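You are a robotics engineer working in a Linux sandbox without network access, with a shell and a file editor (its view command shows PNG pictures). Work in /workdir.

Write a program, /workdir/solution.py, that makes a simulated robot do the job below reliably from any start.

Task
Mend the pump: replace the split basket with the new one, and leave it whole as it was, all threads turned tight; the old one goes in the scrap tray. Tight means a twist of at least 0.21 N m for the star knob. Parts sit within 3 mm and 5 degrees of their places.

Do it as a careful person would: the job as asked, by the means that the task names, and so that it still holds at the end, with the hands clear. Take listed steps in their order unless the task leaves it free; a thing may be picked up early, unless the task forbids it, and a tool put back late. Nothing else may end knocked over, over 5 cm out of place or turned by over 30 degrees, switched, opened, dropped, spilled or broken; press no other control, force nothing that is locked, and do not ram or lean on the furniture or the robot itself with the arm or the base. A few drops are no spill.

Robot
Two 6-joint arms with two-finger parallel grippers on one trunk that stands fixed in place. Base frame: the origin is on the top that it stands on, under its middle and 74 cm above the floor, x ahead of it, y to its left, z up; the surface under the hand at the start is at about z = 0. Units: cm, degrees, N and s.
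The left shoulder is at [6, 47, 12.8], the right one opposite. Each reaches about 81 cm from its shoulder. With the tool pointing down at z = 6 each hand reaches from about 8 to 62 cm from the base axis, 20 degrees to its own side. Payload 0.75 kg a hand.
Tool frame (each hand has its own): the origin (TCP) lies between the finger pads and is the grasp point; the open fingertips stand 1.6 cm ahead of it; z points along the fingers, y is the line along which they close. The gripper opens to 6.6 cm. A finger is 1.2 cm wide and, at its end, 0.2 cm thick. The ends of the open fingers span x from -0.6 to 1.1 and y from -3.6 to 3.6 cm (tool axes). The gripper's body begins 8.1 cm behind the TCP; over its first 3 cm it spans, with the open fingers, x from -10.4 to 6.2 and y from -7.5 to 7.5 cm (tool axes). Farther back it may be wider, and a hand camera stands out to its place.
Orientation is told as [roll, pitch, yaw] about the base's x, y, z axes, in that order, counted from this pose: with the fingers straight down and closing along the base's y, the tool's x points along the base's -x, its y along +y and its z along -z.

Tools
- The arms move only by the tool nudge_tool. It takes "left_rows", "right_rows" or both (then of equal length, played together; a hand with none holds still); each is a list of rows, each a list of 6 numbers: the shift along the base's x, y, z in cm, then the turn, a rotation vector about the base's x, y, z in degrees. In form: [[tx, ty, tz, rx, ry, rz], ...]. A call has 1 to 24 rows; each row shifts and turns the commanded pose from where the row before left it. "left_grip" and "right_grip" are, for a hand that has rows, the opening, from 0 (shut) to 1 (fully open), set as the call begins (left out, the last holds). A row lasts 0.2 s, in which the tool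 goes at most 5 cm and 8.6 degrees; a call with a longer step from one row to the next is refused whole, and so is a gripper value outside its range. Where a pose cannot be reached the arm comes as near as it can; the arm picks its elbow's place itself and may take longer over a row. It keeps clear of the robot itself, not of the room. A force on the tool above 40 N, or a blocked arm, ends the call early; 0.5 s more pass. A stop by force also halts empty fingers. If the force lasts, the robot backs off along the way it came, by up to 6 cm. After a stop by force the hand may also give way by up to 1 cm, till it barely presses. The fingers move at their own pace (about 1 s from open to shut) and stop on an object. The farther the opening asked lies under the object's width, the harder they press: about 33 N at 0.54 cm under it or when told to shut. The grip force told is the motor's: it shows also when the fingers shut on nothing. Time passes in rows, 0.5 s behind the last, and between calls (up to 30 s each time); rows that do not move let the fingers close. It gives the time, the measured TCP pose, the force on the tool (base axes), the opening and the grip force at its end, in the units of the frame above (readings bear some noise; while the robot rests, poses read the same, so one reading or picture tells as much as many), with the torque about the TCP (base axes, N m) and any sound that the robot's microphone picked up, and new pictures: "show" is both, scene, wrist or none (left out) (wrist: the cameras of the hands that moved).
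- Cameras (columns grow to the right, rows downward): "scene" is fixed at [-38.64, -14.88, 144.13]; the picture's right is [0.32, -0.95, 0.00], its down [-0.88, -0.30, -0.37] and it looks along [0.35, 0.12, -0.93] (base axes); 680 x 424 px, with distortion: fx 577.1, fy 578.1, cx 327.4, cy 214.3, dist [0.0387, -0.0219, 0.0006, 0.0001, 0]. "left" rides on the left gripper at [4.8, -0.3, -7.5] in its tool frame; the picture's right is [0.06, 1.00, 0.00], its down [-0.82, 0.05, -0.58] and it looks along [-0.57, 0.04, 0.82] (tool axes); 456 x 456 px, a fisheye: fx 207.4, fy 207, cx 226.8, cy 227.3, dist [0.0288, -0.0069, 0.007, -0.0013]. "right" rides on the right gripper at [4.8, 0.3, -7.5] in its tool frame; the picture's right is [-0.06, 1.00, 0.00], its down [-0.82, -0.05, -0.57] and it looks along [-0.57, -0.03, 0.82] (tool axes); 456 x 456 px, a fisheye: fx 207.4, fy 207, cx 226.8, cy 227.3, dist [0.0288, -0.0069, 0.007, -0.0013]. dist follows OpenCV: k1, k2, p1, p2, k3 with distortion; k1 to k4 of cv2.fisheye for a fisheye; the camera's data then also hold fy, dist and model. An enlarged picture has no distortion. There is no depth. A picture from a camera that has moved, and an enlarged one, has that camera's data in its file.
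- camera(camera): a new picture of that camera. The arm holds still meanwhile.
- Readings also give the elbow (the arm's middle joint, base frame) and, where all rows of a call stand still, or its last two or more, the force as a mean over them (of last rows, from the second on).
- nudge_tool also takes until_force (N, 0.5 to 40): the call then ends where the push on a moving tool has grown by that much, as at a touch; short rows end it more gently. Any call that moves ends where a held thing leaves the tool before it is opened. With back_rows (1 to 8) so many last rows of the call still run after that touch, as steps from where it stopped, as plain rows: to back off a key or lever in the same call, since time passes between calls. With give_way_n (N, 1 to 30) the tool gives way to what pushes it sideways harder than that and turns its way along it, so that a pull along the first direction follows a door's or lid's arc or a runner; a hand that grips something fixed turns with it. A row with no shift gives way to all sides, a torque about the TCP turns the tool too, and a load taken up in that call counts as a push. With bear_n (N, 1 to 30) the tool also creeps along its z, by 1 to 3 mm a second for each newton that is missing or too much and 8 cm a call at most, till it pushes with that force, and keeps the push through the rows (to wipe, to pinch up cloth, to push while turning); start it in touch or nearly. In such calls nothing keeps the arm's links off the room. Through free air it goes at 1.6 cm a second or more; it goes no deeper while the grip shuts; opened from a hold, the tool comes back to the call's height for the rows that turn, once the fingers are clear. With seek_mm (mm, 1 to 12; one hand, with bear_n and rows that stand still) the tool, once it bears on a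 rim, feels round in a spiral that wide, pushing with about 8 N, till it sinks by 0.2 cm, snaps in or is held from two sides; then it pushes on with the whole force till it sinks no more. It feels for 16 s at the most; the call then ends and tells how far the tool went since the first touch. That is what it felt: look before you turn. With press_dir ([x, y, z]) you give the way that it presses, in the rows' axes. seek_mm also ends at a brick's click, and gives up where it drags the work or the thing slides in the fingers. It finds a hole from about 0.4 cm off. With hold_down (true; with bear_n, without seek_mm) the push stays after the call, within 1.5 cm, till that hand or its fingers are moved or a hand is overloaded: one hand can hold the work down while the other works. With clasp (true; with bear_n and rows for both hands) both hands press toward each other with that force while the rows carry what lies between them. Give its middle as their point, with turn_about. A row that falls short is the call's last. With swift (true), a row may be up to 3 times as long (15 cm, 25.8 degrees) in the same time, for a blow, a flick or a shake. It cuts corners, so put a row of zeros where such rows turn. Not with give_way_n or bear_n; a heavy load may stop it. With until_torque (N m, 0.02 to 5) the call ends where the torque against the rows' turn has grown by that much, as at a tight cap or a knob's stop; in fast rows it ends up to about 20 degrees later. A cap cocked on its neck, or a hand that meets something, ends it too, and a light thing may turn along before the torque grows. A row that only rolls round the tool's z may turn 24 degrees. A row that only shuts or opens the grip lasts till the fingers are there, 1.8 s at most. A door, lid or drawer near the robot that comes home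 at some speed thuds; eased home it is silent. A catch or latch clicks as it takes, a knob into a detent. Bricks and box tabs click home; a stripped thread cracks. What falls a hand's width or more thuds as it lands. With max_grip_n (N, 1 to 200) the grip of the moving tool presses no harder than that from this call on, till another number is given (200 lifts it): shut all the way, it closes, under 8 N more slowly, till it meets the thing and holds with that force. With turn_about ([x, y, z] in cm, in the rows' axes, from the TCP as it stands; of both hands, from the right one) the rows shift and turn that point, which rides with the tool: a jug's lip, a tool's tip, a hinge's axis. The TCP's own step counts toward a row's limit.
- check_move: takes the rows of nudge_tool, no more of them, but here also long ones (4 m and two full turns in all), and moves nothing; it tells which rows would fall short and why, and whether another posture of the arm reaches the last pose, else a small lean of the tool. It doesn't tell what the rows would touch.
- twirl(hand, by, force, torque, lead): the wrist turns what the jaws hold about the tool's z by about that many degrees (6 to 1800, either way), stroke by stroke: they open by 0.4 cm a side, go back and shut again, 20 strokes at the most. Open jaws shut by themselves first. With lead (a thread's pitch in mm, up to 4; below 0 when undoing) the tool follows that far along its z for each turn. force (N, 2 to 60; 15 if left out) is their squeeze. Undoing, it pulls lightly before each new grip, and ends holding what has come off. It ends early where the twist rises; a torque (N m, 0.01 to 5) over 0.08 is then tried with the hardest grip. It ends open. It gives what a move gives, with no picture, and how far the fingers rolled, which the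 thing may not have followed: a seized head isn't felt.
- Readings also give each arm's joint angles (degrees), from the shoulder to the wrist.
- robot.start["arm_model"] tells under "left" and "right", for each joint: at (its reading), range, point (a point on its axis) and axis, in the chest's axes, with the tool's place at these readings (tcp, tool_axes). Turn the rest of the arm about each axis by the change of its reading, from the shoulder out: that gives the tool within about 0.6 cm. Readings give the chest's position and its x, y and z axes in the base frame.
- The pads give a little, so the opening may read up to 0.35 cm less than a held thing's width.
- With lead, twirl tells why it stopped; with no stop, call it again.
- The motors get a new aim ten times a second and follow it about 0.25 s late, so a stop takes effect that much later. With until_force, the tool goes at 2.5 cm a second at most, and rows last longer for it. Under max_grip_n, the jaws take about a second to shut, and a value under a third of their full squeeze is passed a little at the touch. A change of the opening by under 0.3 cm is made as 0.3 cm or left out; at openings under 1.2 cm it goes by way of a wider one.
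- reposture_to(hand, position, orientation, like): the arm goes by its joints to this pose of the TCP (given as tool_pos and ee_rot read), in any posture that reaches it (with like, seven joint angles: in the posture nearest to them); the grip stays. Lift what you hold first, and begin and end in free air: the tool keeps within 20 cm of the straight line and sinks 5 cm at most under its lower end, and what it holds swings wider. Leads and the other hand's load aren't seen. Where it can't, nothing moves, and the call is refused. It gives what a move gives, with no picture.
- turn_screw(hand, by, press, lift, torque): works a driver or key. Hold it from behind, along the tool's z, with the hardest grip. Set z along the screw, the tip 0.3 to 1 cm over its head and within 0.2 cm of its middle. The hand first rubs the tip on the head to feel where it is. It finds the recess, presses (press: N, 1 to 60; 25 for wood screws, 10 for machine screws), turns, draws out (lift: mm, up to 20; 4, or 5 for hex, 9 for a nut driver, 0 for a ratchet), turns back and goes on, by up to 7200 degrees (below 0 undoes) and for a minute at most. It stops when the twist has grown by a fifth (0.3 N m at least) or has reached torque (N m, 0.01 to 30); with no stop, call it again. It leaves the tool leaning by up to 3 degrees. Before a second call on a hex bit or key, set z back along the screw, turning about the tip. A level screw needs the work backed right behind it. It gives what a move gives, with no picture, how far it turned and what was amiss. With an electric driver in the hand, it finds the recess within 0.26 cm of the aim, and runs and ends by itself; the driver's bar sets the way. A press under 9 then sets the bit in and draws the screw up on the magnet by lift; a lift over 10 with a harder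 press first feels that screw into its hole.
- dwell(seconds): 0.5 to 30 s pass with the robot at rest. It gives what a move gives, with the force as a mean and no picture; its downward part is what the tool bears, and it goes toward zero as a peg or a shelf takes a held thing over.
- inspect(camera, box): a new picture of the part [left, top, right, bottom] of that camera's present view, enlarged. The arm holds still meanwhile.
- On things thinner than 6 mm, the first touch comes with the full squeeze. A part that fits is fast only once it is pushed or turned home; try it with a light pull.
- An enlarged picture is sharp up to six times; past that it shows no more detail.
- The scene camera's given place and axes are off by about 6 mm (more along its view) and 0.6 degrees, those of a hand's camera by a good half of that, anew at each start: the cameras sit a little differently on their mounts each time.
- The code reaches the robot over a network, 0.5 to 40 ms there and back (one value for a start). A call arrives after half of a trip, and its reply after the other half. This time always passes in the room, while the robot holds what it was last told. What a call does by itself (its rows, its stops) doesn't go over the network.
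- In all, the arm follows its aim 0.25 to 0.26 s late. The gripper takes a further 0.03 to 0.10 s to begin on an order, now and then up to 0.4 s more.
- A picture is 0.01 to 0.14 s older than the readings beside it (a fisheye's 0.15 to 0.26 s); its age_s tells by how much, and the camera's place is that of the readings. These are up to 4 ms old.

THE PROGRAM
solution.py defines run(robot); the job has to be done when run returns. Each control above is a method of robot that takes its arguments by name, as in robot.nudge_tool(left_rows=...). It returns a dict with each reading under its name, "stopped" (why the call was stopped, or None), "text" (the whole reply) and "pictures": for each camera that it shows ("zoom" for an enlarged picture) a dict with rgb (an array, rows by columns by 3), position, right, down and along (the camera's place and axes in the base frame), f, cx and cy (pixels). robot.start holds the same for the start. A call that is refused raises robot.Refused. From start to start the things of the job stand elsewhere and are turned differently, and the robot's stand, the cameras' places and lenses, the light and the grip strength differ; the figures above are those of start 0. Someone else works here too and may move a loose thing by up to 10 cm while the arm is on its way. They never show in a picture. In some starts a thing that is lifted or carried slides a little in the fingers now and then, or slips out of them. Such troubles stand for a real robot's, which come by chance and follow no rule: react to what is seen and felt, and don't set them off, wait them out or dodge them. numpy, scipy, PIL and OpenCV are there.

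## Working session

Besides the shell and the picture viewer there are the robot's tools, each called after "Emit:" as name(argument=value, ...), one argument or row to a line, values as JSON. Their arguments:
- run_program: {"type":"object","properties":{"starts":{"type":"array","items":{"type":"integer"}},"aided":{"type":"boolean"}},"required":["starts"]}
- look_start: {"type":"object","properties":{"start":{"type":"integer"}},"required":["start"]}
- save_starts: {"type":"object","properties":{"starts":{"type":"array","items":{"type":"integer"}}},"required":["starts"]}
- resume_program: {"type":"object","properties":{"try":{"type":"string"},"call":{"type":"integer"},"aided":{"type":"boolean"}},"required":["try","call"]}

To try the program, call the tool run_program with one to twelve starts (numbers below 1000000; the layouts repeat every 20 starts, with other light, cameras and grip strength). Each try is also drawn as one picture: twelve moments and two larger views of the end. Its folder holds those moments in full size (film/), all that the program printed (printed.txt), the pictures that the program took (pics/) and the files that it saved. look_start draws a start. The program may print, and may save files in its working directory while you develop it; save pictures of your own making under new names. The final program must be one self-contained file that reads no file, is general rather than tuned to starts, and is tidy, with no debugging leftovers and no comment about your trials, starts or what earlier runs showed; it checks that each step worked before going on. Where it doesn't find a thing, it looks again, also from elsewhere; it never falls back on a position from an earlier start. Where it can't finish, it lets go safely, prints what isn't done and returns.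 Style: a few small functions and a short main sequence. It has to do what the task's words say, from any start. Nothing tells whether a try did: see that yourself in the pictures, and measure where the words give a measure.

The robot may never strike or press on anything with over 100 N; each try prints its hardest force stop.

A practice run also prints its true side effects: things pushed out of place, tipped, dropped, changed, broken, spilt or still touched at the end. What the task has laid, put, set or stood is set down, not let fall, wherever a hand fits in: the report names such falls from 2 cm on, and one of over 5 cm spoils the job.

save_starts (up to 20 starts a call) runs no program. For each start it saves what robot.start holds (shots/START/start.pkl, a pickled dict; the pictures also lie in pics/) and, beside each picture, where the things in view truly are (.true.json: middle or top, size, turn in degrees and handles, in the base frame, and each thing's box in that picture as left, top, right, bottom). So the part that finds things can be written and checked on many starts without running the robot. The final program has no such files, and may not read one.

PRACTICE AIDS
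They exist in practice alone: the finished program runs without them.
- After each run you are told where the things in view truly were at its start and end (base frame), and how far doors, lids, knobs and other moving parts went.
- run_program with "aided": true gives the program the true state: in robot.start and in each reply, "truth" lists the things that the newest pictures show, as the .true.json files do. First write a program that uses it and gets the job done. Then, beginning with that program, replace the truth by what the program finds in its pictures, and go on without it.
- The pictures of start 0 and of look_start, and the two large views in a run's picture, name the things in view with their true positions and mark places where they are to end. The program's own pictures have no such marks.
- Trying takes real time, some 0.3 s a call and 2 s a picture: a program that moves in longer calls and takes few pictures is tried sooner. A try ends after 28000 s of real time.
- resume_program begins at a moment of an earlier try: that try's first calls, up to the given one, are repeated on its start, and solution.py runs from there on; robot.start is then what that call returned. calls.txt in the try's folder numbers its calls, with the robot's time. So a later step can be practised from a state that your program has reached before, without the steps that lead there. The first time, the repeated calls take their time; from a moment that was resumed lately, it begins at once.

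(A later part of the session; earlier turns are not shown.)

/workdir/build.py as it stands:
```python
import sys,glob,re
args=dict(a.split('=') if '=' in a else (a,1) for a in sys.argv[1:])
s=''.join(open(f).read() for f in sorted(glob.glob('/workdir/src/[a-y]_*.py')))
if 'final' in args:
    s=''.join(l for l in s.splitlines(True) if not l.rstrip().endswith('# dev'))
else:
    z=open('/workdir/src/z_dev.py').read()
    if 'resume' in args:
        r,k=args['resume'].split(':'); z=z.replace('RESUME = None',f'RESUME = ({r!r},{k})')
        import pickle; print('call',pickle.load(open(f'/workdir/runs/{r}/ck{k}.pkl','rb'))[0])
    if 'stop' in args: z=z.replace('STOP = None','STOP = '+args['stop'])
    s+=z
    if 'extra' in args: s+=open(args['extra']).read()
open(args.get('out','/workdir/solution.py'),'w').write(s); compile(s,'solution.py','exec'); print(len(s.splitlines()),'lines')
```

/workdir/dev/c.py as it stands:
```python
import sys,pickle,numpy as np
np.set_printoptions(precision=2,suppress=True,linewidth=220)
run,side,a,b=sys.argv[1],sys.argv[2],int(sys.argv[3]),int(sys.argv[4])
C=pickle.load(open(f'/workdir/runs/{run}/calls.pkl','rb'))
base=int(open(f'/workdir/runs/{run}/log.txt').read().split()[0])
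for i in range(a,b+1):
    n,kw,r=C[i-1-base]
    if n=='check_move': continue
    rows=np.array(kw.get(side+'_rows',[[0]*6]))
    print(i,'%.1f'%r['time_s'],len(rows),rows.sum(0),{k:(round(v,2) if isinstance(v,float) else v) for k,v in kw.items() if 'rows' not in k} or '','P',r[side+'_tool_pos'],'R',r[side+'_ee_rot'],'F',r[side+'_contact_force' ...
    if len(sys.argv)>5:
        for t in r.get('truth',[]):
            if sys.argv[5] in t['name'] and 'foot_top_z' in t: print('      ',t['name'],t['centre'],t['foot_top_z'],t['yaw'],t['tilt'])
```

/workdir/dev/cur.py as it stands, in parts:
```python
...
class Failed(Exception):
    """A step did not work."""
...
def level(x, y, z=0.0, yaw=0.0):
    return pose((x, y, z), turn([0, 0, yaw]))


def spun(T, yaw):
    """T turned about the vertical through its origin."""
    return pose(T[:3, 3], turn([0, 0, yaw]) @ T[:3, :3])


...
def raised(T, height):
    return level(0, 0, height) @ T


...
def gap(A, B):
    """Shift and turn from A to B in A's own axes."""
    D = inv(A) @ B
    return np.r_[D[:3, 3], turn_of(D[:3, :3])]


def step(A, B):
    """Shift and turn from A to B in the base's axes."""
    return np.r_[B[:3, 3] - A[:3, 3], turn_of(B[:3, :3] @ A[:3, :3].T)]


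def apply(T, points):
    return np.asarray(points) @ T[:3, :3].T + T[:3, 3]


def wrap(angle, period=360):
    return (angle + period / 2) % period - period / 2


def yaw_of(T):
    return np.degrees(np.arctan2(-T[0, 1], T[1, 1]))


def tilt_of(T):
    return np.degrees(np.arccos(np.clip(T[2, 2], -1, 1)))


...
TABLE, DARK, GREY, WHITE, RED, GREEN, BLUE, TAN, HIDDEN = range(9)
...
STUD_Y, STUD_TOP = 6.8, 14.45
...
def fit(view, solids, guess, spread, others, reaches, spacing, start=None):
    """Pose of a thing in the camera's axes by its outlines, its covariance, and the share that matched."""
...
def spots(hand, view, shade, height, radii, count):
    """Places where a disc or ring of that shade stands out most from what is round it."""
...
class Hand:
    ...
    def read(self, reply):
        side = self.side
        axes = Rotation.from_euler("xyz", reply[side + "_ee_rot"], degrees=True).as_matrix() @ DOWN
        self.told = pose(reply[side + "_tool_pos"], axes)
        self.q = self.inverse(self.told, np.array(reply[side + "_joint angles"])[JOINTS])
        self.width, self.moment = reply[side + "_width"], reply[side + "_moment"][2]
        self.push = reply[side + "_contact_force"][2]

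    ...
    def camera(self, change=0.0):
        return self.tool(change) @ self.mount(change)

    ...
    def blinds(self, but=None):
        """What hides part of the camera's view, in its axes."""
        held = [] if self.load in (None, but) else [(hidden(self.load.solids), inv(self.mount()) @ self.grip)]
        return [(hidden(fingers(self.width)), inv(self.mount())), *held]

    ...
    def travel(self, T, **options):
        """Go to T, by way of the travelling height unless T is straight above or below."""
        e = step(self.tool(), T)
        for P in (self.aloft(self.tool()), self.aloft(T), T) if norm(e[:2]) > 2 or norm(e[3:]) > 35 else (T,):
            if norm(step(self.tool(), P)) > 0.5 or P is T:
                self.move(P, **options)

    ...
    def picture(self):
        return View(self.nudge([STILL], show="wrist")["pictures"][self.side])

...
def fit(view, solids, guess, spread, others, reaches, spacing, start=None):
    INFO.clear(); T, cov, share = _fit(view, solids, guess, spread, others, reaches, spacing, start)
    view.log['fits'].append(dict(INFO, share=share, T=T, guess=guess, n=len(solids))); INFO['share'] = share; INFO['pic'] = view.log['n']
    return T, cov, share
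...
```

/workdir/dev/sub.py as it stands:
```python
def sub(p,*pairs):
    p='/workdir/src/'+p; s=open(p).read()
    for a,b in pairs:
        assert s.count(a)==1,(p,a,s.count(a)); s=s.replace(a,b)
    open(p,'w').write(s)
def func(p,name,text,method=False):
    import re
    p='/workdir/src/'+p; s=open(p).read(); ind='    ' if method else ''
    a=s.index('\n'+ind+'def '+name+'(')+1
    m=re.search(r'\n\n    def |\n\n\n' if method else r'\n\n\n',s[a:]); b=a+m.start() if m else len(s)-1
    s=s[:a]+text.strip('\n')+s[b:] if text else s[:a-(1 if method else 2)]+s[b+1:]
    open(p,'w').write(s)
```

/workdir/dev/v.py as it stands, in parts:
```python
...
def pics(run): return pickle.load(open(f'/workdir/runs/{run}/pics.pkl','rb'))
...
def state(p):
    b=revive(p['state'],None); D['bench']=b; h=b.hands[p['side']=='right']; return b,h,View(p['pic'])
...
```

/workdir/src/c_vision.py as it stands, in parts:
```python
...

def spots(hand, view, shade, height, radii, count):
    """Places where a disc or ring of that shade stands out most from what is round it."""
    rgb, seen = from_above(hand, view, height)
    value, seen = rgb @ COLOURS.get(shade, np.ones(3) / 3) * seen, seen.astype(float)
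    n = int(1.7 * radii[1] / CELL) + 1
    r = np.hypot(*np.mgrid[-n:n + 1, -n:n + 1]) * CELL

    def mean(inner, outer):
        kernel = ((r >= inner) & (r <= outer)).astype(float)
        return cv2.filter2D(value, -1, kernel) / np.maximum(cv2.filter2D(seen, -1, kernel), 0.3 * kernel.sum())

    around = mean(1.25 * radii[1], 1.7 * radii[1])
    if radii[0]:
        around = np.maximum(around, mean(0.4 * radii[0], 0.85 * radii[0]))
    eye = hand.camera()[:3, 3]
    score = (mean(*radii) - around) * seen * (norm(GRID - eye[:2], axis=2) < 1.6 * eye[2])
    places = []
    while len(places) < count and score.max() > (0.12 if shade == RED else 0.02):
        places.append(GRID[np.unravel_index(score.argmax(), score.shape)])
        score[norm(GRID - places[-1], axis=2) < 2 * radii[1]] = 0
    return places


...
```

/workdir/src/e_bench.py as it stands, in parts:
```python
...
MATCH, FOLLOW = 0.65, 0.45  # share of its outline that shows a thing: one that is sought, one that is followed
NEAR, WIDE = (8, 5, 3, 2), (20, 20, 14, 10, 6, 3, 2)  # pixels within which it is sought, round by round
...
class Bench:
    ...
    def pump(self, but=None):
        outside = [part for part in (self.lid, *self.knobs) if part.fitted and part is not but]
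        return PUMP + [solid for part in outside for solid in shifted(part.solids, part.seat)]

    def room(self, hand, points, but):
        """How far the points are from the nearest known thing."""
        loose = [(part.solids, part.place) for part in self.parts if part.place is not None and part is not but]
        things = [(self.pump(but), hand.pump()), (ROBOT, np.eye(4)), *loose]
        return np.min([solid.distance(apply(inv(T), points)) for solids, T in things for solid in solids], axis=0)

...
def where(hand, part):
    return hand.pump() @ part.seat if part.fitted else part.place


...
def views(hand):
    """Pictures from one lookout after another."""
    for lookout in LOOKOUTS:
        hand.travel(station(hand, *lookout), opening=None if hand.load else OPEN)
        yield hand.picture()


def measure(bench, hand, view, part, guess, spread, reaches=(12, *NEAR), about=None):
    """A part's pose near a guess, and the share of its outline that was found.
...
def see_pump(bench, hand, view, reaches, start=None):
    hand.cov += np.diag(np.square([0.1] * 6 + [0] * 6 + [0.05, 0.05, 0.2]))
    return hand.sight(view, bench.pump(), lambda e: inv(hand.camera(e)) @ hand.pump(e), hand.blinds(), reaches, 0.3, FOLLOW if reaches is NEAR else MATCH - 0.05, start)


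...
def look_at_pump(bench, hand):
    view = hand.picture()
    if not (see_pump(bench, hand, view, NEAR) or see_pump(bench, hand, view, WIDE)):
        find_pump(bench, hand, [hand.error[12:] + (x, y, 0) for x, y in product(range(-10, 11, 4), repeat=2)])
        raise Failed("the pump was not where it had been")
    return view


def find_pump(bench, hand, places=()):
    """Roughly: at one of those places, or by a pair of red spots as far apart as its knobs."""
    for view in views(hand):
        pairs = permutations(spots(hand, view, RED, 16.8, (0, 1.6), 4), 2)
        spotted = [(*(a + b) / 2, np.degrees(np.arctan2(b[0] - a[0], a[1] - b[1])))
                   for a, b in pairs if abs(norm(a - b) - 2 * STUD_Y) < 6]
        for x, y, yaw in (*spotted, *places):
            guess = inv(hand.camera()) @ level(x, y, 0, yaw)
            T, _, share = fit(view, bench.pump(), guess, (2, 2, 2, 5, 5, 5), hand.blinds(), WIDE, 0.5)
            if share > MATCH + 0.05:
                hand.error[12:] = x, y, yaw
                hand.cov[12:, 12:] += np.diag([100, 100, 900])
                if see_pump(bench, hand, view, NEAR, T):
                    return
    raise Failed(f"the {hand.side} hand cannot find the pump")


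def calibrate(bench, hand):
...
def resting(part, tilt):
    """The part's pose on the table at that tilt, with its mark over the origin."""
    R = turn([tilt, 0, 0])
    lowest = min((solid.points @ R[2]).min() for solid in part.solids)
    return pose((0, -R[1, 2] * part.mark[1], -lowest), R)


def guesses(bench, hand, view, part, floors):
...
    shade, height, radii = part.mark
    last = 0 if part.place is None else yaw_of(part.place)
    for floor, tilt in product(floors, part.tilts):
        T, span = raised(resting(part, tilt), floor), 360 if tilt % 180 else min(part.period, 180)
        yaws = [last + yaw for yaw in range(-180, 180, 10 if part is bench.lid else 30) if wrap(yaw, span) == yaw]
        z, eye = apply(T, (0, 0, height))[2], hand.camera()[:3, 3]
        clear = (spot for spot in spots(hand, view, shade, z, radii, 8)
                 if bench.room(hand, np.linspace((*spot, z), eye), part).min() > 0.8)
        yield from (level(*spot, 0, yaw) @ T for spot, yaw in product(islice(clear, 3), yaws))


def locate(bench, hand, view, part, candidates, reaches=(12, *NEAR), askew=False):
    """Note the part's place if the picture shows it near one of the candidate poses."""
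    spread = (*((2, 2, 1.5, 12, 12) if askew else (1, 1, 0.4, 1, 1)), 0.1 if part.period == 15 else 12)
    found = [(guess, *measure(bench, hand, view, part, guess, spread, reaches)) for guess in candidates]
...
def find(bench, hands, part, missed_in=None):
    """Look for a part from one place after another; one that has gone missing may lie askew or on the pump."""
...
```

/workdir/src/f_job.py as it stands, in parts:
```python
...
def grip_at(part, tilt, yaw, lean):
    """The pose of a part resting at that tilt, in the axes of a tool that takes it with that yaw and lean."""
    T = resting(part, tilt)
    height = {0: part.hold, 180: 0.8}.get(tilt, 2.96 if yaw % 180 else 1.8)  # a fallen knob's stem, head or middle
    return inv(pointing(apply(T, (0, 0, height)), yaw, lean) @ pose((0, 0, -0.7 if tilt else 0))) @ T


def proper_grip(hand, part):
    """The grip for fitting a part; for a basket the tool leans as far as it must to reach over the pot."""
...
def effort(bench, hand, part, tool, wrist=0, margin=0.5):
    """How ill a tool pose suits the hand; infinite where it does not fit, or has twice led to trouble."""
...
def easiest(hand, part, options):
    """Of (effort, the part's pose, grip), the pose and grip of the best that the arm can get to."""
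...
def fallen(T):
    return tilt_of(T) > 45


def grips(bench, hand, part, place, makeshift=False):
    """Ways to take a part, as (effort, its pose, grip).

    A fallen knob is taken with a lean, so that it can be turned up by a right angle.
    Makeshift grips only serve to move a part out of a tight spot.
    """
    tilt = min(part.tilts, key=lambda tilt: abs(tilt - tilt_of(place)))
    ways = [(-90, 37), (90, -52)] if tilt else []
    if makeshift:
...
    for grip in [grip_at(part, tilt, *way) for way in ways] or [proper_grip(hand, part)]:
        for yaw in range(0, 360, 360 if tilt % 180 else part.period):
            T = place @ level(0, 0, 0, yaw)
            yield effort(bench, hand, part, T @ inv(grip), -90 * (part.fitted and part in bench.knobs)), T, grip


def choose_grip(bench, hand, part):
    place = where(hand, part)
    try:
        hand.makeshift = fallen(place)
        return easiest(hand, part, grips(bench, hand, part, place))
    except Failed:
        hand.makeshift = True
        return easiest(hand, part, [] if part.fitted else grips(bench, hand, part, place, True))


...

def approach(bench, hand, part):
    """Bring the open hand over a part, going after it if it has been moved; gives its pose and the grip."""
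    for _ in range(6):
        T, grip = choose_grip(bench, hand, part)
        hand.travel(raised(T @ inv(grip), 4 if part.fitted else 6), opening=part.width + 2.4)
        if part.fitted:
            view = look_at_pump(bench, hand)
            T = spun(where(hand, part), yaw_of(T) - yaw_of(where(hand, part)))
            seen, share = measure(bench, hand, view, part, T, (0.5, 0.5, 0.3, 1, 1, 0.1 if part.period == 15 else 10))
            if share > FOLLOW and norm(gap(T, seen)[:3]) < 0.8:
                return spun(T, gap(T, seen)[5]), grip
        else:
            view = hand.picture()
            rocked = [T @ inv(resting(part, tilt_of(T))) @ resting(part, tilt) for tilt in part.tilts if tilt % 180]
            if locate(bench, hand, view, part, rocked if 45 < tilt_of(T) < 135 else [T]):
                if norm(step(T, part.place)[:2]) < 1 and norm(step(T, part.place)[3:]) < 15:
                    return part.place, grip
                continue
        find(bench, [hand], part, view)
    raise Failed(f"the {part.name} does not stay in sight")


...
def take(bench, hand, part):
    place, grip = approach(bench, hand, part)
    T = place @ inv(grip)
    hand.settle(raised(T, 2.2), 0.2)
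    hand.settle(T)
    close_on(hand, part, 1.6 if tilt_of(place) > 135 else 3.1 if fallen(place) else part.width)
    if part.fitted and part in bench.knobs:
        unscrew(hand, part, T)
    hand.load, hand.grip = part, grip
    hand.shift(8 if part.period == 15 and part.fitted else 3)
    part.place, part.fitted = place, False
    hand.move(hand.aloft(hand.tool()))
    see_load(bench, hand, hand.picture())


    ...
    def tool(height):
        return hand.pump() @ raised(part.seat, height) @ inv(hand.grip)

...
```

```bash
cd /workdir; cut -c1-200 runs/031_start77/log.txt; for s in 74 76 70; do echo == $s; grep -B22 -A12 -m1 "FAILED close_on\|FAILED lower" runs/031_start$s/log.txt | cut -c1-220; done
```

```text
   0   0.0 === STEP 0 find the things
   3   2.9 calibrate left
   3   2.9   find_pump left
   7   6.4     see_pump -> True q0.70 pic0 tool (-4.44 -20.30 32.80 y178 t2.7)
  11  12.1   see_pump -> False q0.39 pic1 tool (-2.38 -10.12 29.68 y106 t2.2)
  15  18.8   see_pump -> False q0.52 pic2 tool (0.22 5.21 24.24 y-0 t0.2)
  18  23.1   see_pump -> True q0.62 pic3 tool (-0.75 5.44 24.69 y50 t0.8)
  21  29.6   see_pump -> False q0.53 pic4 tool (0.19 5.53 23.87 y-70 t1.0)
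  25  35.9   see_pump -> False q0.57 pic5 tool (0.72 5.88 23.65 y25 t1.1)
  29  41.5   see_pump -> False q0.35 pic6 tool (0.34 5.47 24.61 y-35 t0.5)
  33  54.2   see_pump -> False q0.44 pic7 tool (0.14 5.28 24.53 y-110 t0.2)
  33  54.2   FAILED calibrate the left hand cannot be calibrated
== 74
 353 425.9     locate scrap tray pic34 1 [0.93] (22.11 -19.94 0.08 y-117 t0.0) tilt 0
 353 425.9     stand right (21.98 -19.97 0.40 y60 t0.0)
 355 427.4       measure right split basket -> (21.90 -20.13 5.14 y60 t0.1) 0.89 pic35 d [ 0.04 -0.    0.02 -0.05 -0.47 -0.  ]
 355 427.4       see_load -> True off [ 0.14  0.   -0.48 -0.1  -1.79  0.03]
 355 427.4          TRUE split basket [21.5, -19.7, 9.1] foot 4.9 yaw -104.0 tilt 1
 356 428.3       settle ->  e [ 0.    0.02  0.14  0.05 -0.04 -0.17]
 361 431.9       shift -> 0.01 
 361 431.9       sink -> 0.81 e [ 0.01 -0.05  0.82 -0.02 -0.14  0.09] F [0.7, 1.2, -3.5]
 361 431.9          TRUE split basket [21.7, -19.6, 4.5] foot 0.4 yaw -104.0 tilt 1
 362 433.0       let_go ->  
 362 433.0          TRUE split basket [21.6, -19.7, 4.4] foot 0.4 yaw -104.0 tilt 0
 363 433.9       shift -> 4.63 
 364 434.7       locate split basket pic36 1 [0.9] (22.00 -20.06 0.55 y60 t0.0) tilt 0
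 365 435.4     locate scrap tray pic37 1 [0.97] (22.11 -19.93 0.08 y-117 t0.0) tilt 0
 365 435.4 === STEP 5 fit the new basket
 365 435.4 transfer left new basket
 368 440.7   take left new basket
 368 440.7     approach left new basket
 369 440.7       easiest -> (17.97 25.51 0.26 y-60 t0.0) (0.00 0.00 7.20 y-0 t0.0) tool (17.97 25.51 7.46 y-60 t0.0) q [ 61. -13. 135.   5.  59.   3.]
 372 445.2       locate new basket pic38 1 [0.96] (17.93 25.45 0.23 y-60 t0.0) tilt 0
 373 446.2     settle ->  e [-0.05  0.09 -0.05 -0.34 -0.17  0.55]
 377 449.0     settle ->  e [ 0.01  0.09  0.01 -0.06  0.08 -0.17]
 378 450.3     FAILED close_on the fingers did not close on the new basket
 378 450.3     FAILED take the fingers did not close on the new basket
 380 453.6   take left new basket
 380 453.6     approach left new basket
 381 453.6       easiest -> (17.93 25.45 0.23 y-60 t0.0) (0.00 0.00 7.20 y-0 t0.0) tool (17.93 25.45 7.43 y-60 t0.0) q [ 61. -13. 135.   5.  59.   3.]
 383 455.7       locate new basket pic39 1 [0.08] False
 383 455.7       find new basket
 383 455.7         locate new basket pic39 3 [0.92 0.23 0.05] (22.14 18.39 0.25 y-60 t0.0) tilt 0
 383 455.7          TRUE new basket [20.9, 17.9, 4.0] foot 0.0 yaw -105.0 tilt 0
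 384 455.7       easiest -> (22.14 18.39 0.25 y-75 t0.0) (0.00 0.00 7.20 y-0 t0.0) tool (22.14 18.39 7.45 y-75 t0.0) q [ 61.   1. 119.   5.  61. -12.]
 388 460.5       locate new basket pic40 1 [0.97] (22.31 18.38 0.18 y-75 t0.0) tilt 0
 389 461.4     settle ->  e [ 0.06 -0.07  0.06  0.25 -0.04 -0.27]
 391 463.0     settle ->  e [ 0.03  0.   -0.07  0.23 -0.09 -0.49]
== 76
 339 419.2     easiest -> (15.71 -28.59 0.40 y60 t0.0) (0.61 0.01 6.90 y-0 t4.6) tool (15.74 -28.55 7.33 y60 t4.6) q [ 62. -23. 145.  -3.  54.   0.]
 342 424.8     locate scrap tray pic34 1 [0.93] (15.75 -28.53 0.10 y-114 t0.0) tilt 0
 342 424.8     stand right (15.71 -28.59 0.40 y60 t0.0)
 344 426.3       measure right split basket -> (15.80 -28.62 5.64 y60 t0.5) 0.93 pic35 d [-0.02  0.01  0.04 -0.    0.25  0.05]
 344 426.3       see_load -> True off [ 0.02  0.01 -0.31 -0.05 -0.14 -0.08]
 344 426.3          TRUE split basket [16.0, -29.0, 9.5] foot 5.5 yaw -106.0 tilt 0
 345 427.3       settle ->  e [-0.05 -0.14 -0.11 -0.26  0.08 -0.29]
 349 430.2       shift -> 0.01 
 349 430.2       sink -> 0.81 e [ 0.02  0.03  0.82  0.2  -0.12 -0.2 ] F [-0.9, 1.1, -3.5]
 349 430.2          TRUE split basket [15.9, -29.0, 4.4] foot 0.4 yaw -106.0 tilt 0
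 350 431.1       let_go ->  
 351 432.0       shift -> 4.59 
 352 432.8       locate split basket pic36 1 [0.87] (15.79 -28.56 0.55 y60 t0.0) tilt 0
 353 433.5     locate scrap tray pic37 1 [0.95] (15.74 -28.58 0.09 y-114 t0.0) tilt 0
 353 433.5 === STEP 5 fit the new basket
 353 433.5 transfer left new basket
 356 438.8   take left new basket
 356 438.8     approach left new basket
 357 438.8       easiest -> (20.41 23.40 0.34 y-60 t0.0) (1.25 0.00 7.09 y-0 t10.0) tool (20.41 23.40 7.54 y-60 t10.0) q [ 58. -14. 137.  -0.  49.  -1.]
 360 443.4       locate new basket pic38 1 [0.91] (20.43 23.36 0.30 y-60 t0.0) tilt 0
 361 444.3     settle ->  e [-0.05 -0.09 -0.11  0.24  0.24  0.25]
 363 445.8     settle ->  e [ 0.03  0.07 -0.13  0.01  0.03  0.12]
 364 446.9     FAILED close_on the fingers did not close on the new basket
 364 446.9     FAILED take the fingers did not close on the new basket
 366 450.7   take left new basket
 366 450.7     approach left new basket
 367 450.7       easiest -> (20.43 23.36 0.30 y-60 t0.0) (1.25 0.00 7.09 y-0 t10.0) tool (20.43 23.36 7.50 y-60 t10.0) q [ 58. -14. 137.  -0.  49.  -1.]
 369 452.9       locate new basket pic39 1 [0.04] False
 369 452.9       find new basket
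 369 452.9         locate new basket pic39 3 [0.94 0.21 0.16] (18.39 18.14 0.21 y-60 t0.0) tilt 0
 369 452.9          TRUE new basket [17.7, 18.6, 4.0] foot 0.0 yaw -6.0 tilt 0
 370 452.9       easiest -> (18.39 18.14 0.21 y-60 t0.0) (1.25 0.00 7.09 y-0 t10.0) tool (18.39 18.14 7.41 y-60 t10.0) q [ 68.  -7. 130.  -3.  49.  10.]
 374 457.5       locate new basket pic40 1 [0.92] (18.38 18.06 0.26 y-60 t0.0) tilt 0
 375 458.4     settle ->  e [ 0.03  0.06 -0.    0.22 -0.23 -0.2 ]
 376 459.2     settle ->  e [-0.04 -0.01 -0.04  0.25  0.1  -0.18]
== 70
 377 458.6        TRUE new basket [20.4, 20.4, 21.3] foot 17.3 yaw 70.0 tilt 0
 377 458.6   install left
 377 458.6     lower_into_seat left
 378 458.6       easiest -> (26.22 4.41 6.70 y-59 t0.0) (-0.02 0.02 7.20 y-0 t0.3) tool (26.19 4.45 13.90 y-59 t0.3) q [65. 22. 76.  4. 79.  6.]
 381 463.1       see_pump -> True q0.98 pic40 tool (0.07 -0.18 24.09 y-60 t0.4)
 381 463.1       measure left new basket -> (26.25 4.26 16.91 y-59 t0.9) 0.84 pic40 d [-0.04 -0.01  0.03 -0.05  0.36 -0.04]
 381 463.1       see_load -> True off [-0.06  0.   -0.03 -0.08  0.63  0.04]
 381 463.1          TRUE new basket [26.1, 3.8, 20.8] foot 16.7 yaw 145.0 tilt 1
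 383 464.9       settle ->  e [ 0.04  0.02 -0.07 -0.49 -0.34 -0.27]
 384 465.6       see_pump -> True q0.96 pic41 tool (0.05 0.06 20.63 y-60 t1.3)
 384 465.6       measure left new basket -> (26.35 4.34 13.45 y-60 t0.9) 0.84 pic41 d [ 0.01  0.   -0.01  0.   -0.22 -0.12]
 384 465.6       see_load -> True off [-0.04  0.   -0.02 -0.09  0.41  0.16]
 384 465.6          TRUE new basket [26.1, 3.9, 17.3] foot 13.2 yaw 145.0 tilt 1
 388 468.9       settle ->  e [ 0.08  0.06 -0.06  0.43 -0.14  0.22]
 389 469.6       see_pump -> True q0.95 pic42 tool (0.04 0.14 15.32 y-60 t0.3)
 389 469.6       measure left new basket -> (26.30 4.52 8.11 y-59 t0.4) 0.92 pic42 d [ 0.04 -0.01 -0.02 -0.04 -0.6  -0.09]
 389 469.6       see_load -> True off [-0.01 -0.    0.   -0.04 -0.19  0.25]
 389 469.6          TRUE new basket [26.1, 4.1, 12.0] foot 8.0 yaw 146.0 tilt 0
 390 470.6       settle ->  e [-0.04  0.06 -0.11  0.13  0.08  0.06]
 394 473.5       shift -> 0.01 
 394 473.5       sink -> 0.90 e [-0.01  0.05  0.91 -0.12 -0.06 -0.12] F [0.3, 1.0, 2.3]
 394 473.5          TRUE new basket [26.1, 3.8, 11.6] foot 7.0 yaw 146.0 tilt 5
 394 473.5       FAILED lower_into_seat the new basket does not go into its seat
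 394 473.5     FAILED install the new basket does not go into its seat
 395 474.8   install left
 395 474.8     lower_into_seat left
 396 474.8       easiest -> (26.21 4.40 6.70 y-59 t0.0) (-0.03 0.00 7.20 y0 t0.2) tool (26.21 4.40 13.90 y-59 t0.2) q [65. 23. 75.  4. 80.  6.]
 398 476.3       see_pump -> True q0.99 pic43 tool (-0.03 -0.25 24.13 y-60 t0.4)
 398 476.3       measure left new basket -> (26.39 3.75 16.97 y-60 t3.8) 0.84 pic43 d [ 0.47 -0.01  0.04  0.02 -3.96 -0.06]
 398 476.3       see_load -> True off [ 0.02 -0.01 -0.02 -0.06 -4.14  0.31]
 398 476.3          TRUE new basket [26.1, 3.5, 20.8] foot 16.4 yaw 146.0 tilt 4
 402 479.6       settle ->  e [ 0.09  0.04 -0.03  0.38 -0.25  0.08]
 403 480.3       see_pump -> True q1.00 pic44 tool (0.12 0.01 20.68 y-60 t4.3)
 403 480.3       measure left new basket -> (26.35 4.47 13.48 y-59 t0.5) 0.86 pic44 d [ 0.02  0.01 -0.02  0.11 -0.3   0.  ]
 403 480.3       see_load -> True off [ 0.03 -0.02 -0.   -0.17 -4.44  0.3 ]
```

```bash
cd /workdir; python3 dev/v.py 4 0.9 - 031_start77:0,1,2,3,4,5,6,7
```

```text
(no output)
```

View /workdir/pics/m.png

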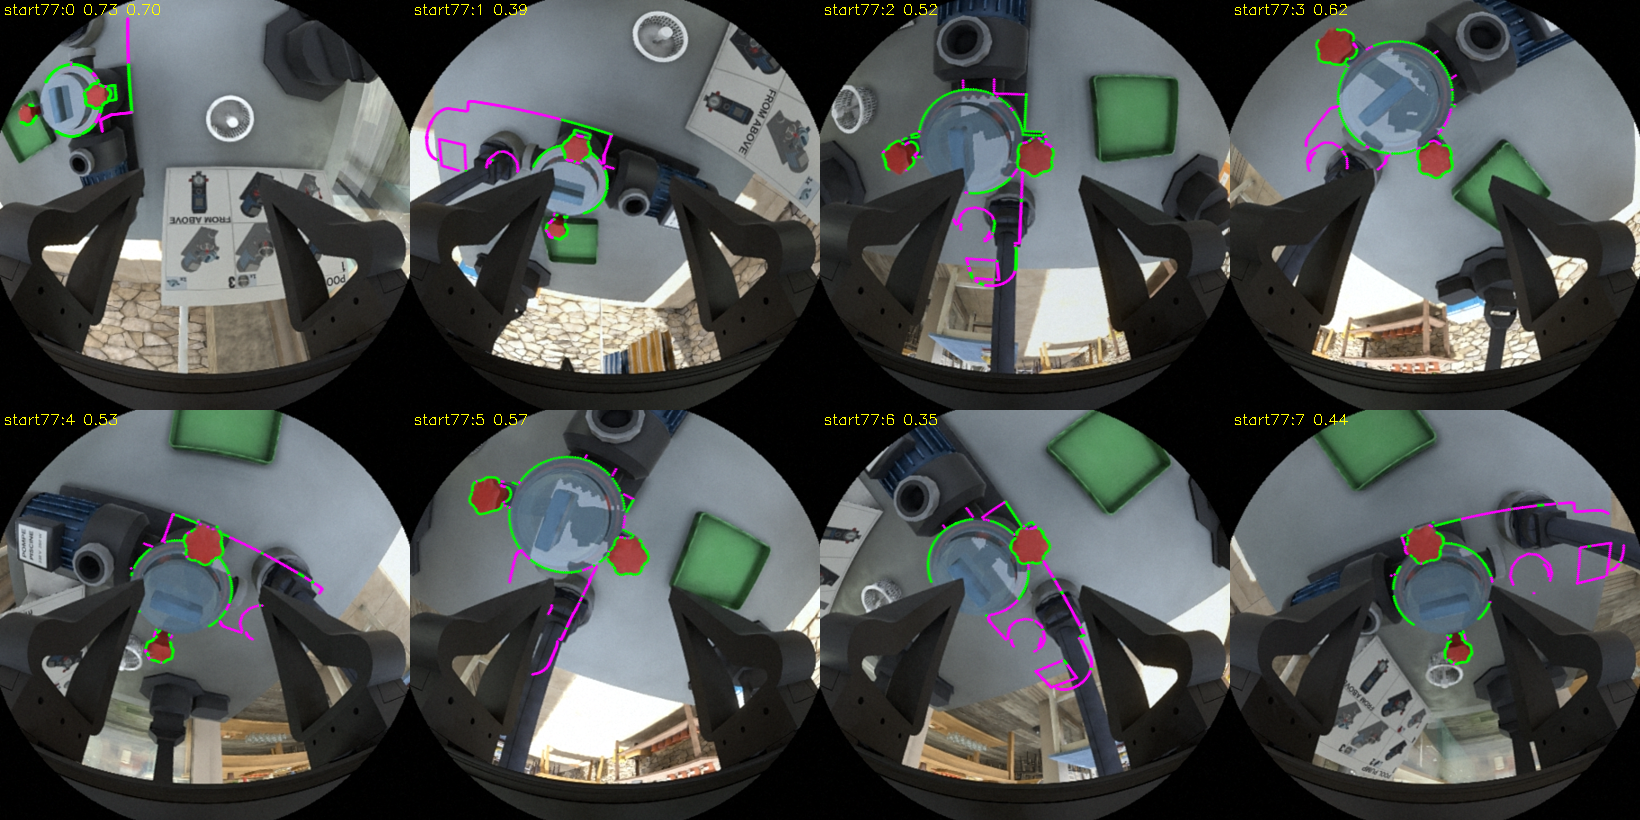

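```bash
cd /workdir; python3 dev/c.py 031_start74 left 371 380 "new basket" | cut -c1-200; python3 dev/c.py 031_start76 left 359 366 "new basket" | cut -c1-200; grep -B16 -A8 -m1 "held up" runs/031_start60/log.txt | cut -c1-220
cat > dev/t1.py <<'E'
exec(open('/workdir/dev/v.py').read().split("if __name__")[0])
for r in sorted(glob.glob('runs/031*')+glob.glob('runs/027*')):
    r=r.split('/')[1]; P=pics(r); out=[]
    for side in ('left','right'):
      for p in [p for p in P if p.get('side')==side][:3]:
        bench,hand,view=state(p)
        if hand.error[12]: break
        pairs = permutations(spots(hand, view, RED, 16.8, (0, 1.6), 4), 2)
        o=[]
        for x,y,yaw in [(*(a + b) / 2, np.degrees(np.arctan2(b[0] - a[0], a[1] - b[1]))) for a, b in pairs if abs(norm(a - b) - 2 * STUD_Y) < 6]:
            T, _, share = fit(view, bench.pump(), inv(hand.camera()) @ level(x, y, 0, yaw), (2, 2, 2, 5, 5, 5), hand.blinds(), WIDE, 0.5)
            o.append('%.0f:%.2f'%(yaw,share))
        out.append(side[0]+' '+' '.join(o))
    print(r,' | '.join(out))
E
python3 dev/t1.py
```

```text
371 444.5 4 [  0.14   0.07 -10.8   -0.16  -0.66   1.46] {'left_grip': 0.61} P [16.35, 25.24, 13.81] R [-4.1, 1.7, -57.3] F [-0.2, -0.8, 3.3] M [0.01, 0.1, 0.06] w 4.02 
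       new basket [16.7, 25.0, 4.0] [0.0, 8.0] -103.0 0
372 445.2 1 [0. 0. 0. 0. 0. 0.] {'show': 'wrist'} P [16.35, 25.28, 13.63] R [-4.1, 1.7, -57.3] F [-0.7, -1.4, 3.3] M [0.1, 0.06, 0.12] w 4.02 
       new basket [16.7, 25.0, 4.0] [0.0, 8.0] -103.0 0
373 446.2 2 [-0.07  0.13 -3.89 -0.   -0.03  1.86]  P [16.27, 25.52, 9.68] R [-4.0, 1.3, -55.4] F [0.6, 0.8, 2.9] M [0.07, -0.01, -0.14] w 4.02 
       new basket [19.7, 19.9, 4.0] [0.0, 8.0] -104.0 0
374 446.9 1 [ 0.11 -0.07 -2.14  0.36  0.   -0.72]  P [16.34, 25.28, 7.53] R [-3.8, 1.6, -55.3] F [1.2, -0.8, 3.6] M [0.13, -0.03, 0.08] w 4.02 
       new basket [20.9, 17.9, 4.0] [0.0, 8.0] -105.0 0
375 447.6 1 [ 0.07  0.13  0.42 -0.75 -0.43 -0.32]  P [16.26, 25.43, 7.6] R [-3.9, 1.4, -55.8] F [4.0, -5.2, -1.0] M [-0.09, -0.01, 0.13] w 4.02 
       new basket [20.9, 17.9, 4.0] [0.0, 8.0] -105.0 0
376 448.3 1 [ 0.24 -0.2  -0.11  0.37  0.1   0.17]  P [16.27, 25.57, 7.6] R [-3.9, 1.7, -56.2] F [-3.5, 5.0, -0.6] M [-0.07, -0.04, 0.13] w 4.02 
       new basket [20.9, 17.9, 4.0] [0.0, 8.0] -105.0 0
377 449.0 1 [ 0.12 -0.14 -0.06 -0.03 -0.17  1.06]  P [16.39, 25.54, 7.55] R [-3.9, 1.6, -55.8] F [-1.8, 4.4, 0.4] M [0.04, 0.03, -0.14] w 4.02 
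       new basket [20.9, 17.9, 4.0] [0.0, 8.0] -105.0 0
378 450.3 1 [0. 0. 0. 0. 0. 0.] {'left_grip': 0.0} P [16.41, 25.52, 7.55] R [-3.9, 1.6, -55.8] F [-2.6, 3.1, 0.9] M [0.08, 0.08, -0.07] w 0.0 
       new basket [20.9, 17.9, 4.0] [0.0, 8.0] -105.0 0
379 451.7 1 [0. 0. 0. 0. 0. 0.] {'left_grip': 0.58} P [16.42, 25.51, 7.56] R [-3.9, 1.6, -55.8] F [-0.7, 2.2, -0.5] M [0.06, 0.09, -0.07] w 3.79 
       new basket [20.9, 17.9, 4.0] [0.0, 8.0] -105.0 0
380 453.6 7 [-0.44  0.12 17.43 -1.13 -0.01 -2.94]  P [16.49, 25.35, 24.55] R [-4.2, 1.5, -57.8] F [-0.8, -0.1, -3.7] M [-0.05, -0.03, 0.04] w 3.79 
       new basket [20.9, 17.9, 4.0] [0.0, 8.0] -105.0 0
359 442.6 4 [ -0.29  -0.03 -10.62  -9.73  -5.78  -0.99] {'left_grip': 0.61} P [20.1, 24.26, 13.64] R [0.6, -8.7, -59.9] F [3.6, -5.5, 1.7] M [0.06, -0.04, 0.05] w 4.02 
       new basket [19.7, 23.8, 4.0] [0.0, 8.0] -6.0 0
360 443.4 1 [0. 0. 0. 0. 0. 0.] {'show': 'wrist'} P [20.07, 24.35, 13.58] R [0.6, -8.9, -59.9] F [4.3, -5.7, 2.5] M [0.08, -0.02, 0.04] w 4.02 
       new basket [19.7, 23.8, 4.0] [0.0, 8.0] -6.0 0
361 444.3 2 [ 0.18  0.19 -4.57  1.45  1.    1.27]  P [20.05, 24.29, 9.37] R [0.5, -7.8, -59.3] F [0.4, -1.1, 2.7] M [0.06, 0.03, -0.12] w 4.02 
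       new basket [17.7, 18.6, 4.0] [0.0, 8.0] -6.0 0
362 445.1 1 [ 0.03  0.09 -2.08 -0.23 -0.24 -0.79]  P [20.09, 24.49, 7.3] R [0.6, -8.0, -59.7] F [-1.0, -2.0, 2.3] M [0.04, 0.05, 0.09] w 4.02 
       new basket [17.7, 18.6, 4.0] [0.0, 8.0] -6.0 0
363 445.8 1 [ 0.06 -0.54  0.3  -0.68 -0.33 -0.28]  P [20.11, 24.44, 7.17] R [0.5, -8.1, -59.5] F [-1.7, 4.4, 0.3] M [0.13, 0.02, 0.06] w 4.02 
       new basket [17.7, 18.6, 4.0] [0.0, 8.0] -6.0 0
364 446.9 1 [0. 0. 0. 0. 0. 0.] {'left_grip': 0.0} P [20.15, 24.45, 7.18] R [0.6, -8.1, -59.7] F [-1.3, 3.6, -1.8] M [-0.08, -0.02, 0.03] w 0.0 
       new basket [17.7, 18.6, 4.0] [0.0, 8.0] -6.0 0
365 448.6 1 [0. 0. 0. 0. 0. 0.] {'left_grip': 0.58} P [20.2, 24.49, 7.17] R [0.9, -8.1, -59.7] F [2.0, -0.3, 0.0] M [0.08, 0.08, -0.08] w 3.8 
       new basket [17.7, 18.6, 4.0] [0.0, 8.0] -6.0 0
366 450.7 7 [ 0.14  0.28 17.63  7.78  4.83  1.11]  P [20.24, 24.45, 24.62] R [0.4, 1.0, -59.0] F [-4.8, 4.9, -5.5] M [-0.03, -0.08, 0.06] w 3.8 
       new basket [17.7, 18.6, 4.0] [0.0, 8.0] -6.0 0
 490 603.0       find right star knob
 490 603.0         locate right star knob pic60 28 [0.62 0.57 0.53 0.52] False
 490 603.0         locate right star knob pic60 54 [0.78 0.77 0.72 0.71] (-0.57 -15.83 0.41 y-12 t66.5) tilt 67
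 491 603.0       easiest -> (-0.57 -15.83 0.41 y-12 t66.5) (-1.06 0.00 3.46 y90 t21.0) tool (-3.29 -17.56 2.06 y43 t47.2) q [134.  17. 126. -49.  64. 121.]
 495 623.1       locate right star knob pic61 2 [0.53 0.5 ] False
 495 623.1       find right star knob
 495 623.1         locate right star knob pic61 28 [0.45 0.42 0.41 0.4 ] False
 495 623.1         locate right star knob pic61 28 [0.86 0.8  0.8  0.8 ] (-4.41 -18.17 3.86 y157 t39.1) tilt 141
 496 623.1       easiest -> (-4.41 -18.17 3.86 y83 t39.1) (0.48 0.00 0.06 y90 t37.0) tool (-4.62 -18.06 3.44 y-175 t73.4) q [139.  35. 111. -49.  93.  -3.]
 500 642.5       locate right star knob pic62 1 [0.64] False
 500 642.5       find right star knob
 500 642.5         locate right star knob pic62 28 [0.54 0.48 0.48 0.44] False
 500 642.5         locate right star knob pic62 28 [0.92 0.88 0.88 0.68] (-0.55 -15.83 0.56 y-3 t67.7) tilt 68
 501 642.5       easiest -> (-0.55 -15.83 0.56 y-3 t67.7) (-1.06 0.00 3.46 y90 t21.0) tool (-3.33 -17.52 2.13 y44 t49.5) q [134.  19. 124. -48.  67. 116.]
 505 661.9       locate right star knob pic63 2 [0.69 0.65] (-0.61 -15.62 0.76 y6 t72.4) tilt 72
 506 663.1     settle ->  e [ 0.08  0.01  0.08  0.07  0.04 -0.2 ]
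 508 664.5     FAILED settle the right hand is held up
 508 664.5     FAILED take the right hand is held up
 510 668.1   take right right star knob
 510 668.1     approach right right star knob
 511 668.1       easiest -> (-0.61 -15.62 0.76 y6 t72.4) (-1.06 0.00 3.46 y90 t21.0) tool (-3.36 -17.59 2.06 y46 t54.0) q [137.  20. 126. -53.  68. 121.]
 515 673.2       locate right star knob pic64 2 [0.75 0.61] (-0.76 -15.54 0.93 y8 t72.9) tilt 73
 516 674.3     settle ->  e [ 0.01  0.02  0.01 -0.01 -0.2  -0.03]
 518 675.8     FAILED settle the right hand is held up
 518 675.8     FAILED take the right hand is held up
027_start20 l  | l  | l  | r 175:0.62 -5:0.85
027_start21 l  | l  | l 2:0.90 -178:0.68 | r 180:0.69 0:0.92
027_start22 l 0:0.94 180:0.61 | r 180:0.64 0:0.86
027_start23 l 180:0.47 0:0.88 | r 177:0.65 -3:0.93
027_start24 l -178:0.54 2:0.93 | r 180:0.65 0:0.94
027_start25 l 172:0.62 -8:0.95 | r 180:0.56 0:0.92
027_start26 l 0:0.88 180:0.63 | r 178:0.57 -2:0.90
027_start27 l 5:0.93 -175:0.62 | r  | r  | r 
027_start28 l 0:0.91 180:0.63 | r 176:0.56 -4:0.93
027_start29 l  | r 177:0.64 180:0.63 -3:0.97 0:0.97
027_start30 l 2:0.93 -178:0.59 | r -3:0.92 177:0.55
027_start31 l -2:0.89 178:0.63 | r -178:0.57 2:0.91
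031_start60 l  | l  | l  | r 174:0.64 -6:0.86
031_start61 l  | l  | l 2:0.87 -178:0.67 | r 180:0.66 0:0.88
031_start64 l 0:0.92 180:0.48 | r -178:0.65 2:0.92
031_start66 l 178:0.64 -2:0.93 -4:0.93 176:0.63 | r 178:0.55 -2:0.88
031_start70 l 2:0.83 -178:0.51 | r -3:0.91 177:0.53
031_start74 l -178:0.59 2:0.88 | r 178:0.68 -2:0.91
031_start76 l 0:0.88 180:0.60 | r -176:0.54 4:0.85
031_start77 l -178:0.73 2:0.97
```

```bash
cd /workdir; cat > dev/t1.py <<'E'
exec(open('/workdir/dev/v.py').read().split("if __name__")[0])
for r in sorted(glob.glob('runs/031*')+glob.glob('runs/027*')):
    r=r.split('/')[1]; P=pics(r); out=[]
    for side in ('left','right'):
        p=[p for p in P if p.get('side')==side][0]
        bench,hand,view=state(p); t0=time.time()
        o=[]
        for spot,yaw,sgn in product(spots(hand, view, RED, 16.8, (0, 1.6), 1),range(0,360,30),(1,-1)):
            G=level(*spot,0,yaw)@level(0,sgn*STUD_Y)
            T, _, share = fit(view, bench.pump(), inv(hand.camera()) @ G, (2, 2, 2, 5, 5, 10), hand.blinds(), WIDE, 0.5)
            o.append((share,yaw,sgn,yaw_of(hand.camera()@T)))
        out.append(side[0]+' '+' '.join('%.2f:%d/%d>%.0f'%x for x in sorted(o)[::-1][:4])+' %.1fs'%(time.time()-t0))
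    print(r,' | '.join(out))
E
python3 dev/t1.py
```

```text
027_start20 l 0.92:0/-1>-2 0.92:330/-1>-2 0.64:180/1>178 0.28:150/1>155 7.8s | r 0.86:0/1>-5 0.84:330/1>-5 0.71:30/1>-5 0.62:180/-1>175 8.5s
027_start21 l 0.91:0/-1>-1 0.70:180/1>179 0.64:150/1>179 0.30:300/-1>-65 7.9s | r 0.93:0/1>0 0.91:30/1>0 0.68:180/-1>-180 0.68:210/-1>-180 8.8s
027_start22 l 0.94:0/-1>0 0.62:180/1>-180 0.25:240/1>-118 0.25:150/1>157 7.9s | r 0.86:0/1>2 0.64:210/-1>-178 0.64:180/-1>-178 0.26:60/-1>67 7.9s
027_start23 l 0.87:0/1>-0 0.47:180/-1>180 0.38:330/1>-19 0.36:300/1>-58 8.5s | r 0.94:0/1>-1 0.93:330/1>-2 0.65:180/-1>179 0.62:150/-1>178 9.0s
027_start24 l 0.92:0/1>-1 0.54:180/-1>179 0.38:330/1>-12 0.36:0/-1>-2 8.4s | r 0.22:210/1>-149 0.21:330/1>-34 0.20:150/-1>147 0.20:240/1>-117 6.7s
027_start25 l 0.95:330/1>-7 0.95:0/1>-7 0.62:180/-1>173 0.40:240/1>-118 7.4s | r 0.93:0/1>1 0.93:30/1>1 0.56:210/-1>-179 0.56:180/-1>-179 8.7s
027_start26 l 0.88:330/-1>-1 0.87:0/-1>-1 0.64:180/1>179 0.31:240/1>-128 8.4s | r 0.91:0/1>-2 0.90:30/1>-2 0.58:180/-1>178 0.24:120/-1>122 8.9s
027_start27 l 0.93:0/-1>6 0.62:180/1>-174 0.25:30/-1>36 0.23:300/1>-59 9.1s | r 0.94:0/1>1 0.92:30/1>1 0.70:180/-1>-180 0.67:210/-1>-179 7.6s
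027_start28 l 0.92:0/-1>1 0.91:330/-1>1 0.64:180/1>-179 0.59:150/1>-179 8.8s | r 0.94:0/1>-3 0.58:180/-1>177 0.21:90/-1>88 0.21:150/-1>156 9.4s
027_start29 l 0.88:0/-1>5 0.25:240/1>-125 0.22:30/-1>36 0.19:210/1>-153 9.5s | r 0.98:330/1>-1 0.97:0/1>-1 0.96:30/1>-1 0.64:150/-1>179 8.7s
027_start30 l 0.93:0/-1>-0 0.59:180/1>-180 0.30:240/1>-120 0.27:270/1>-89 9.3s | r 0.93:30/-1>0 0.93:0/-1>0 0.56:180/1>-180 0.39:0/1>-1 8.2s
027_start31 l 0.88:0/-1>-2 0.88:330/-1>-3 0.63:180/1>178 0.30:240/1>-124 8.4s | r 0.91:0/1>2 0.90:30/1>2 0.57:180/-1>-178 0.24:120/-1>125 8.9s
031_start60 l 0.93:330/-1>-1 0.91:0/-1>-1 0.66:180/1>179 0.30:120/1>122 7.8s | r 0.85:330/1>-5 0.85:0/1>-5 0.64:180/-1>175 0.64:150/-1>175 8.4s
031_start61 l 0.93:0/-1>-1 0.70:180/1>179 0.68:150/1>179 0.39:330/-1>-7 8.1s | r 0.89:0/1>-0 0.88:30/1>-0 0.66:180/-1>180 0.28:120/-1>123 8.8s
031_start64 l 0.94:0/-1>-1 0.93:330/-1>-1 0.49:180/1>179 0.24:240/1>-125 9.2s | r 0.92:30/1>2 0.92:0/1>2 0.65:210/-1>-178 0.64:180/-1>-178 8.9s
031_start66 l 0.93:0/1>-1 0.64:180/-1>179 0.34:240/1>-127 0.34:270/1>-98 6.9s | r 0.88:30/1>-2 0.87:0/1>-2 0.57:180/-1>178 0.34:120/-1>120 8.8s
031_start70 l 0.81:0/-1>-0 0.51:180/1>180 0.26:240/1>-120 0.24:330/-1>-22 9.0s | r 0.25:180/-1>177 0.24:180/1>-178 0.20:150/1>141 0.20:0/1>8 6.6s
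031_start74 l 0.87:0/1>1 0.58:180/-1>-178 0.38:0/-1>-1 0.32:240/1>-116 7.9s | r 0.91:0/1>-0 0.90:30/1>0 0.69:180/-1>-180 0.33:120/-1>122 8.7s
031_start76 l 0.88:0/-1>0 0.60:180/1>-180 0.29:240/1>-122 0.27:60/-1>59 8.8s | r 0.86:0/1>2 0.54:180/-1>-178 0.32:120/-1>122 0.22:300/1>-59 9.0sTraceback (most recent call last):
  File "/workdir/dev/t1.py", line 5, in <module>
    p=[p for p in P if p.get('side')==side][0]
      ~~~~~~~~~~~~~~~~~~~~~~~~~~~~~~~~~~~~~^^^
IndexError: list index out of range
```

```bash
cd /workdir; cat > dev/t3.py <<'E'
exec(open('/workdir/dev/sub.py').read())
sub('c_vision.py',('score.max() > (0.12 if shade == RED else 0.02):','score.max() > least:'),('radii, count):','radii, count, least=0.02):'))
func('e_bench.py','find_pump','''
def find_pump(bench, hand, places=()):
    """Roughly: at one of those places, or by a pair of red spots as far apart as its knobs."""
    for view in views(hand):
        pairs = permutations(spots(hand, view, RED, 16.8, (0, 1.6), 4), 2)
        spotted = [(*(a + b) / 2, np.degrees(np.arctan2(b[0] - a[0], a[1] - b[1])))
                   for a, b in pairs if abs(norm(a - b) - 2 * STUD_Y) < 6]
        starts = [inv(hand.camera()) @ level(x, y, 0, yaw) for x, y, yaw in (*spotted, *places)]
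        fits = [fit(view, bench.pump(), T, (2, 2, 2, 5, 5, 5), hand.blinds(), WIDE, 0.5) for T in starts]
        T, _, share = max(fits, key=lambda f: f[2], default=(None, None, 0))
        if share > 0.75:
            hand.error[12:] = *(hand.camera() @ T)[:2, 3], yaw_of(hand.camera() @ T)
            hand.cov[12:, 12:] += np.diag([100, 100, 900])
            if see_pump(bench, hand, view, NEAR, T):
                return
    raise Failed(f"the {hand.side} hand cannot find the pump")
''')
func('e_bench.py','guesses','''
def guesses(bench, hand, view, part, floors):
    """Poses in which a part may rest, at those heights, on patches of its colour that no known thing accounts for."""
    shade, height, radii = part.mark
    last, eye = 0 if part.place is None else yaw_of(part.place), hand.camera()[:3, 3]
    for floor, tilt in product(floors, part.tilts):
        T, span, rolls = raised(resting(part, tilt), floor), min(part.period, 180), [0]
        if tilt % 180:  # a knob on its side lies on two of its lobes or on one
            span, rolls = 360, [0, 30]
        yaws = [last + yaw for yaw in range(-180, 180, 10 if part is bench.lid else 30) if wrap(yaw, span) == yaw]
        z = apply(T, (0, 0, height))[2]
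        clear = (spot for spot in spots(hand, view, shade, z, radii, 8, 0.12 if shade == RED else 0.02)
                 if bench.room(hand, np.linspace((*spot, z), eye), part).min() > 0.8)
        for spot, yaw, roll in product(islice(clear, 3), yaws, rolls):
            yield level(*spot, 0, yaw) @ T @ level(0, 0, 0, roll)
''')
func('f_job.py','grips','''
def grips(bench, hand, part, place, makeshift=False):
    """Ways to take a part, as (effort, its pose, grip).

    A fallen knob is taken with a lean, so that it can be turned up by a right angle.
    Makeshift grips only serve to move a part out of a tight spot.
    """
    tilt = min(part.tilts, key=lambda tilt: abs(tilt - tilt_of(place)))
    roll = level(0, 0, 0, np.degrees(np.arctan2(*place[2, :2])) if tilt % 180 else 0)
    ways = [(-90, 37), (90, -52)] if tilt else []
    if makeshift:
        ways = product(range(0, 360, 90 if tilt else 180), (-25, 0, 25))
    for grip in [grip_at(part, tilt, *way) @ roll for way in ways] or [proper_grip(hand, part)]:
        for yaw in range(0, 360, 360 if tilt % 180 else part.period):
            T = place @ level(0, 0, 0, yaw)
            yield effort(bench, hand, part, T @ inv(grip), -90 * (part.fitted and part in bench.knobs)), T, grip
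''')
func('f_job.py','choose_grip','''
def choose_grip(bench, hand, part):
    place = where(hand, part)
    with suppress(Failed):
        return easiest(hand, part, grips(bench, hand, part, place))
    return easiest(hand, part, [] if part.fitted else grips(bench, hand, part, place, True))
''')
func('f_job.py','approach','''
def approach(bench, hand, part):
    """Bring the open hand over a part, going after it if it has been moved; gives its pose and the grip."""
    for _ in range(6):
        T, grip = choose_grip(bench, hand, part)
        hand.travel(raised(T @ inv(grip), 4 if part.fitted else 6), opening=part.width + 2.4)
        view = look_at_pump(bench, hand) if part.fitted else hand.picture()
        if part.fitted:
            T = spun(where(hand, part), yaw_of(T) - yaw_of(where(hand, part)))
            seen, share = measure(bench, hand, view, part, T, (0.5, 0.5, 0.3, 1, 1, 0.1 if part.period == 15 else 10))
            if share > FOLLOW and norm(gap(T, seen)[:3]) < 0.8:
                return spun(T, gap(T, seen)[5]), grip
        if part.fitted or fallen(T) or not locate(bench, hand, view, part, [T]):
            find(bench, [hand], part, view)
        for cost, T, grip in chain(grips(bench, hand, part, part.place), grips(bench, hand, part, part.place, True)):
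            e = step(hand.tool(), T @ inv(grip))
            if cost < np.inf and norm(e[:2]) < 1.5 and norm(e[3:]) < 12:
                return T, grip
    raise Failed(f"the {part.name} does not stay in sight")
''')
sub('f_job.py',('''    hand.load, hand.grip = part, grip
''','''    hand.load, hand.grip, hand.makeshift = part, grip, norm(gap(grip, proper_grip(hand, part))[3:]) > 12
'''))
E
python3 dev/t3.py; grep -n "makeshift" src/*.py | cut -c1-160
```

```text
src/d_hand.py:30:        self.load, self.grip, self.makeshift = None, None, False
src/f_job.py:53:def grips(bench, hand, part, place, makeshift=False):
src/f_job.py:62:    if makeshift:
src/f_job.py:122:    hand.load, hand.grip, hand.makeshift = part, grip, norm(gap(grip, proper_grip(hand, part))[3:]) > 12
src/f_job.py:267:            if not hand.makeshift:
src/f_job.py:273:            hand.makeshift |= attempt % 3 == 2
src/z_dev.py:42:        h.bare = np.ones(GRID.shape[:2]); h.makeshift = False; h.mishaps = []; vars(h).update(d); h.robot = robot; h.load = next((p for p in b.p
```

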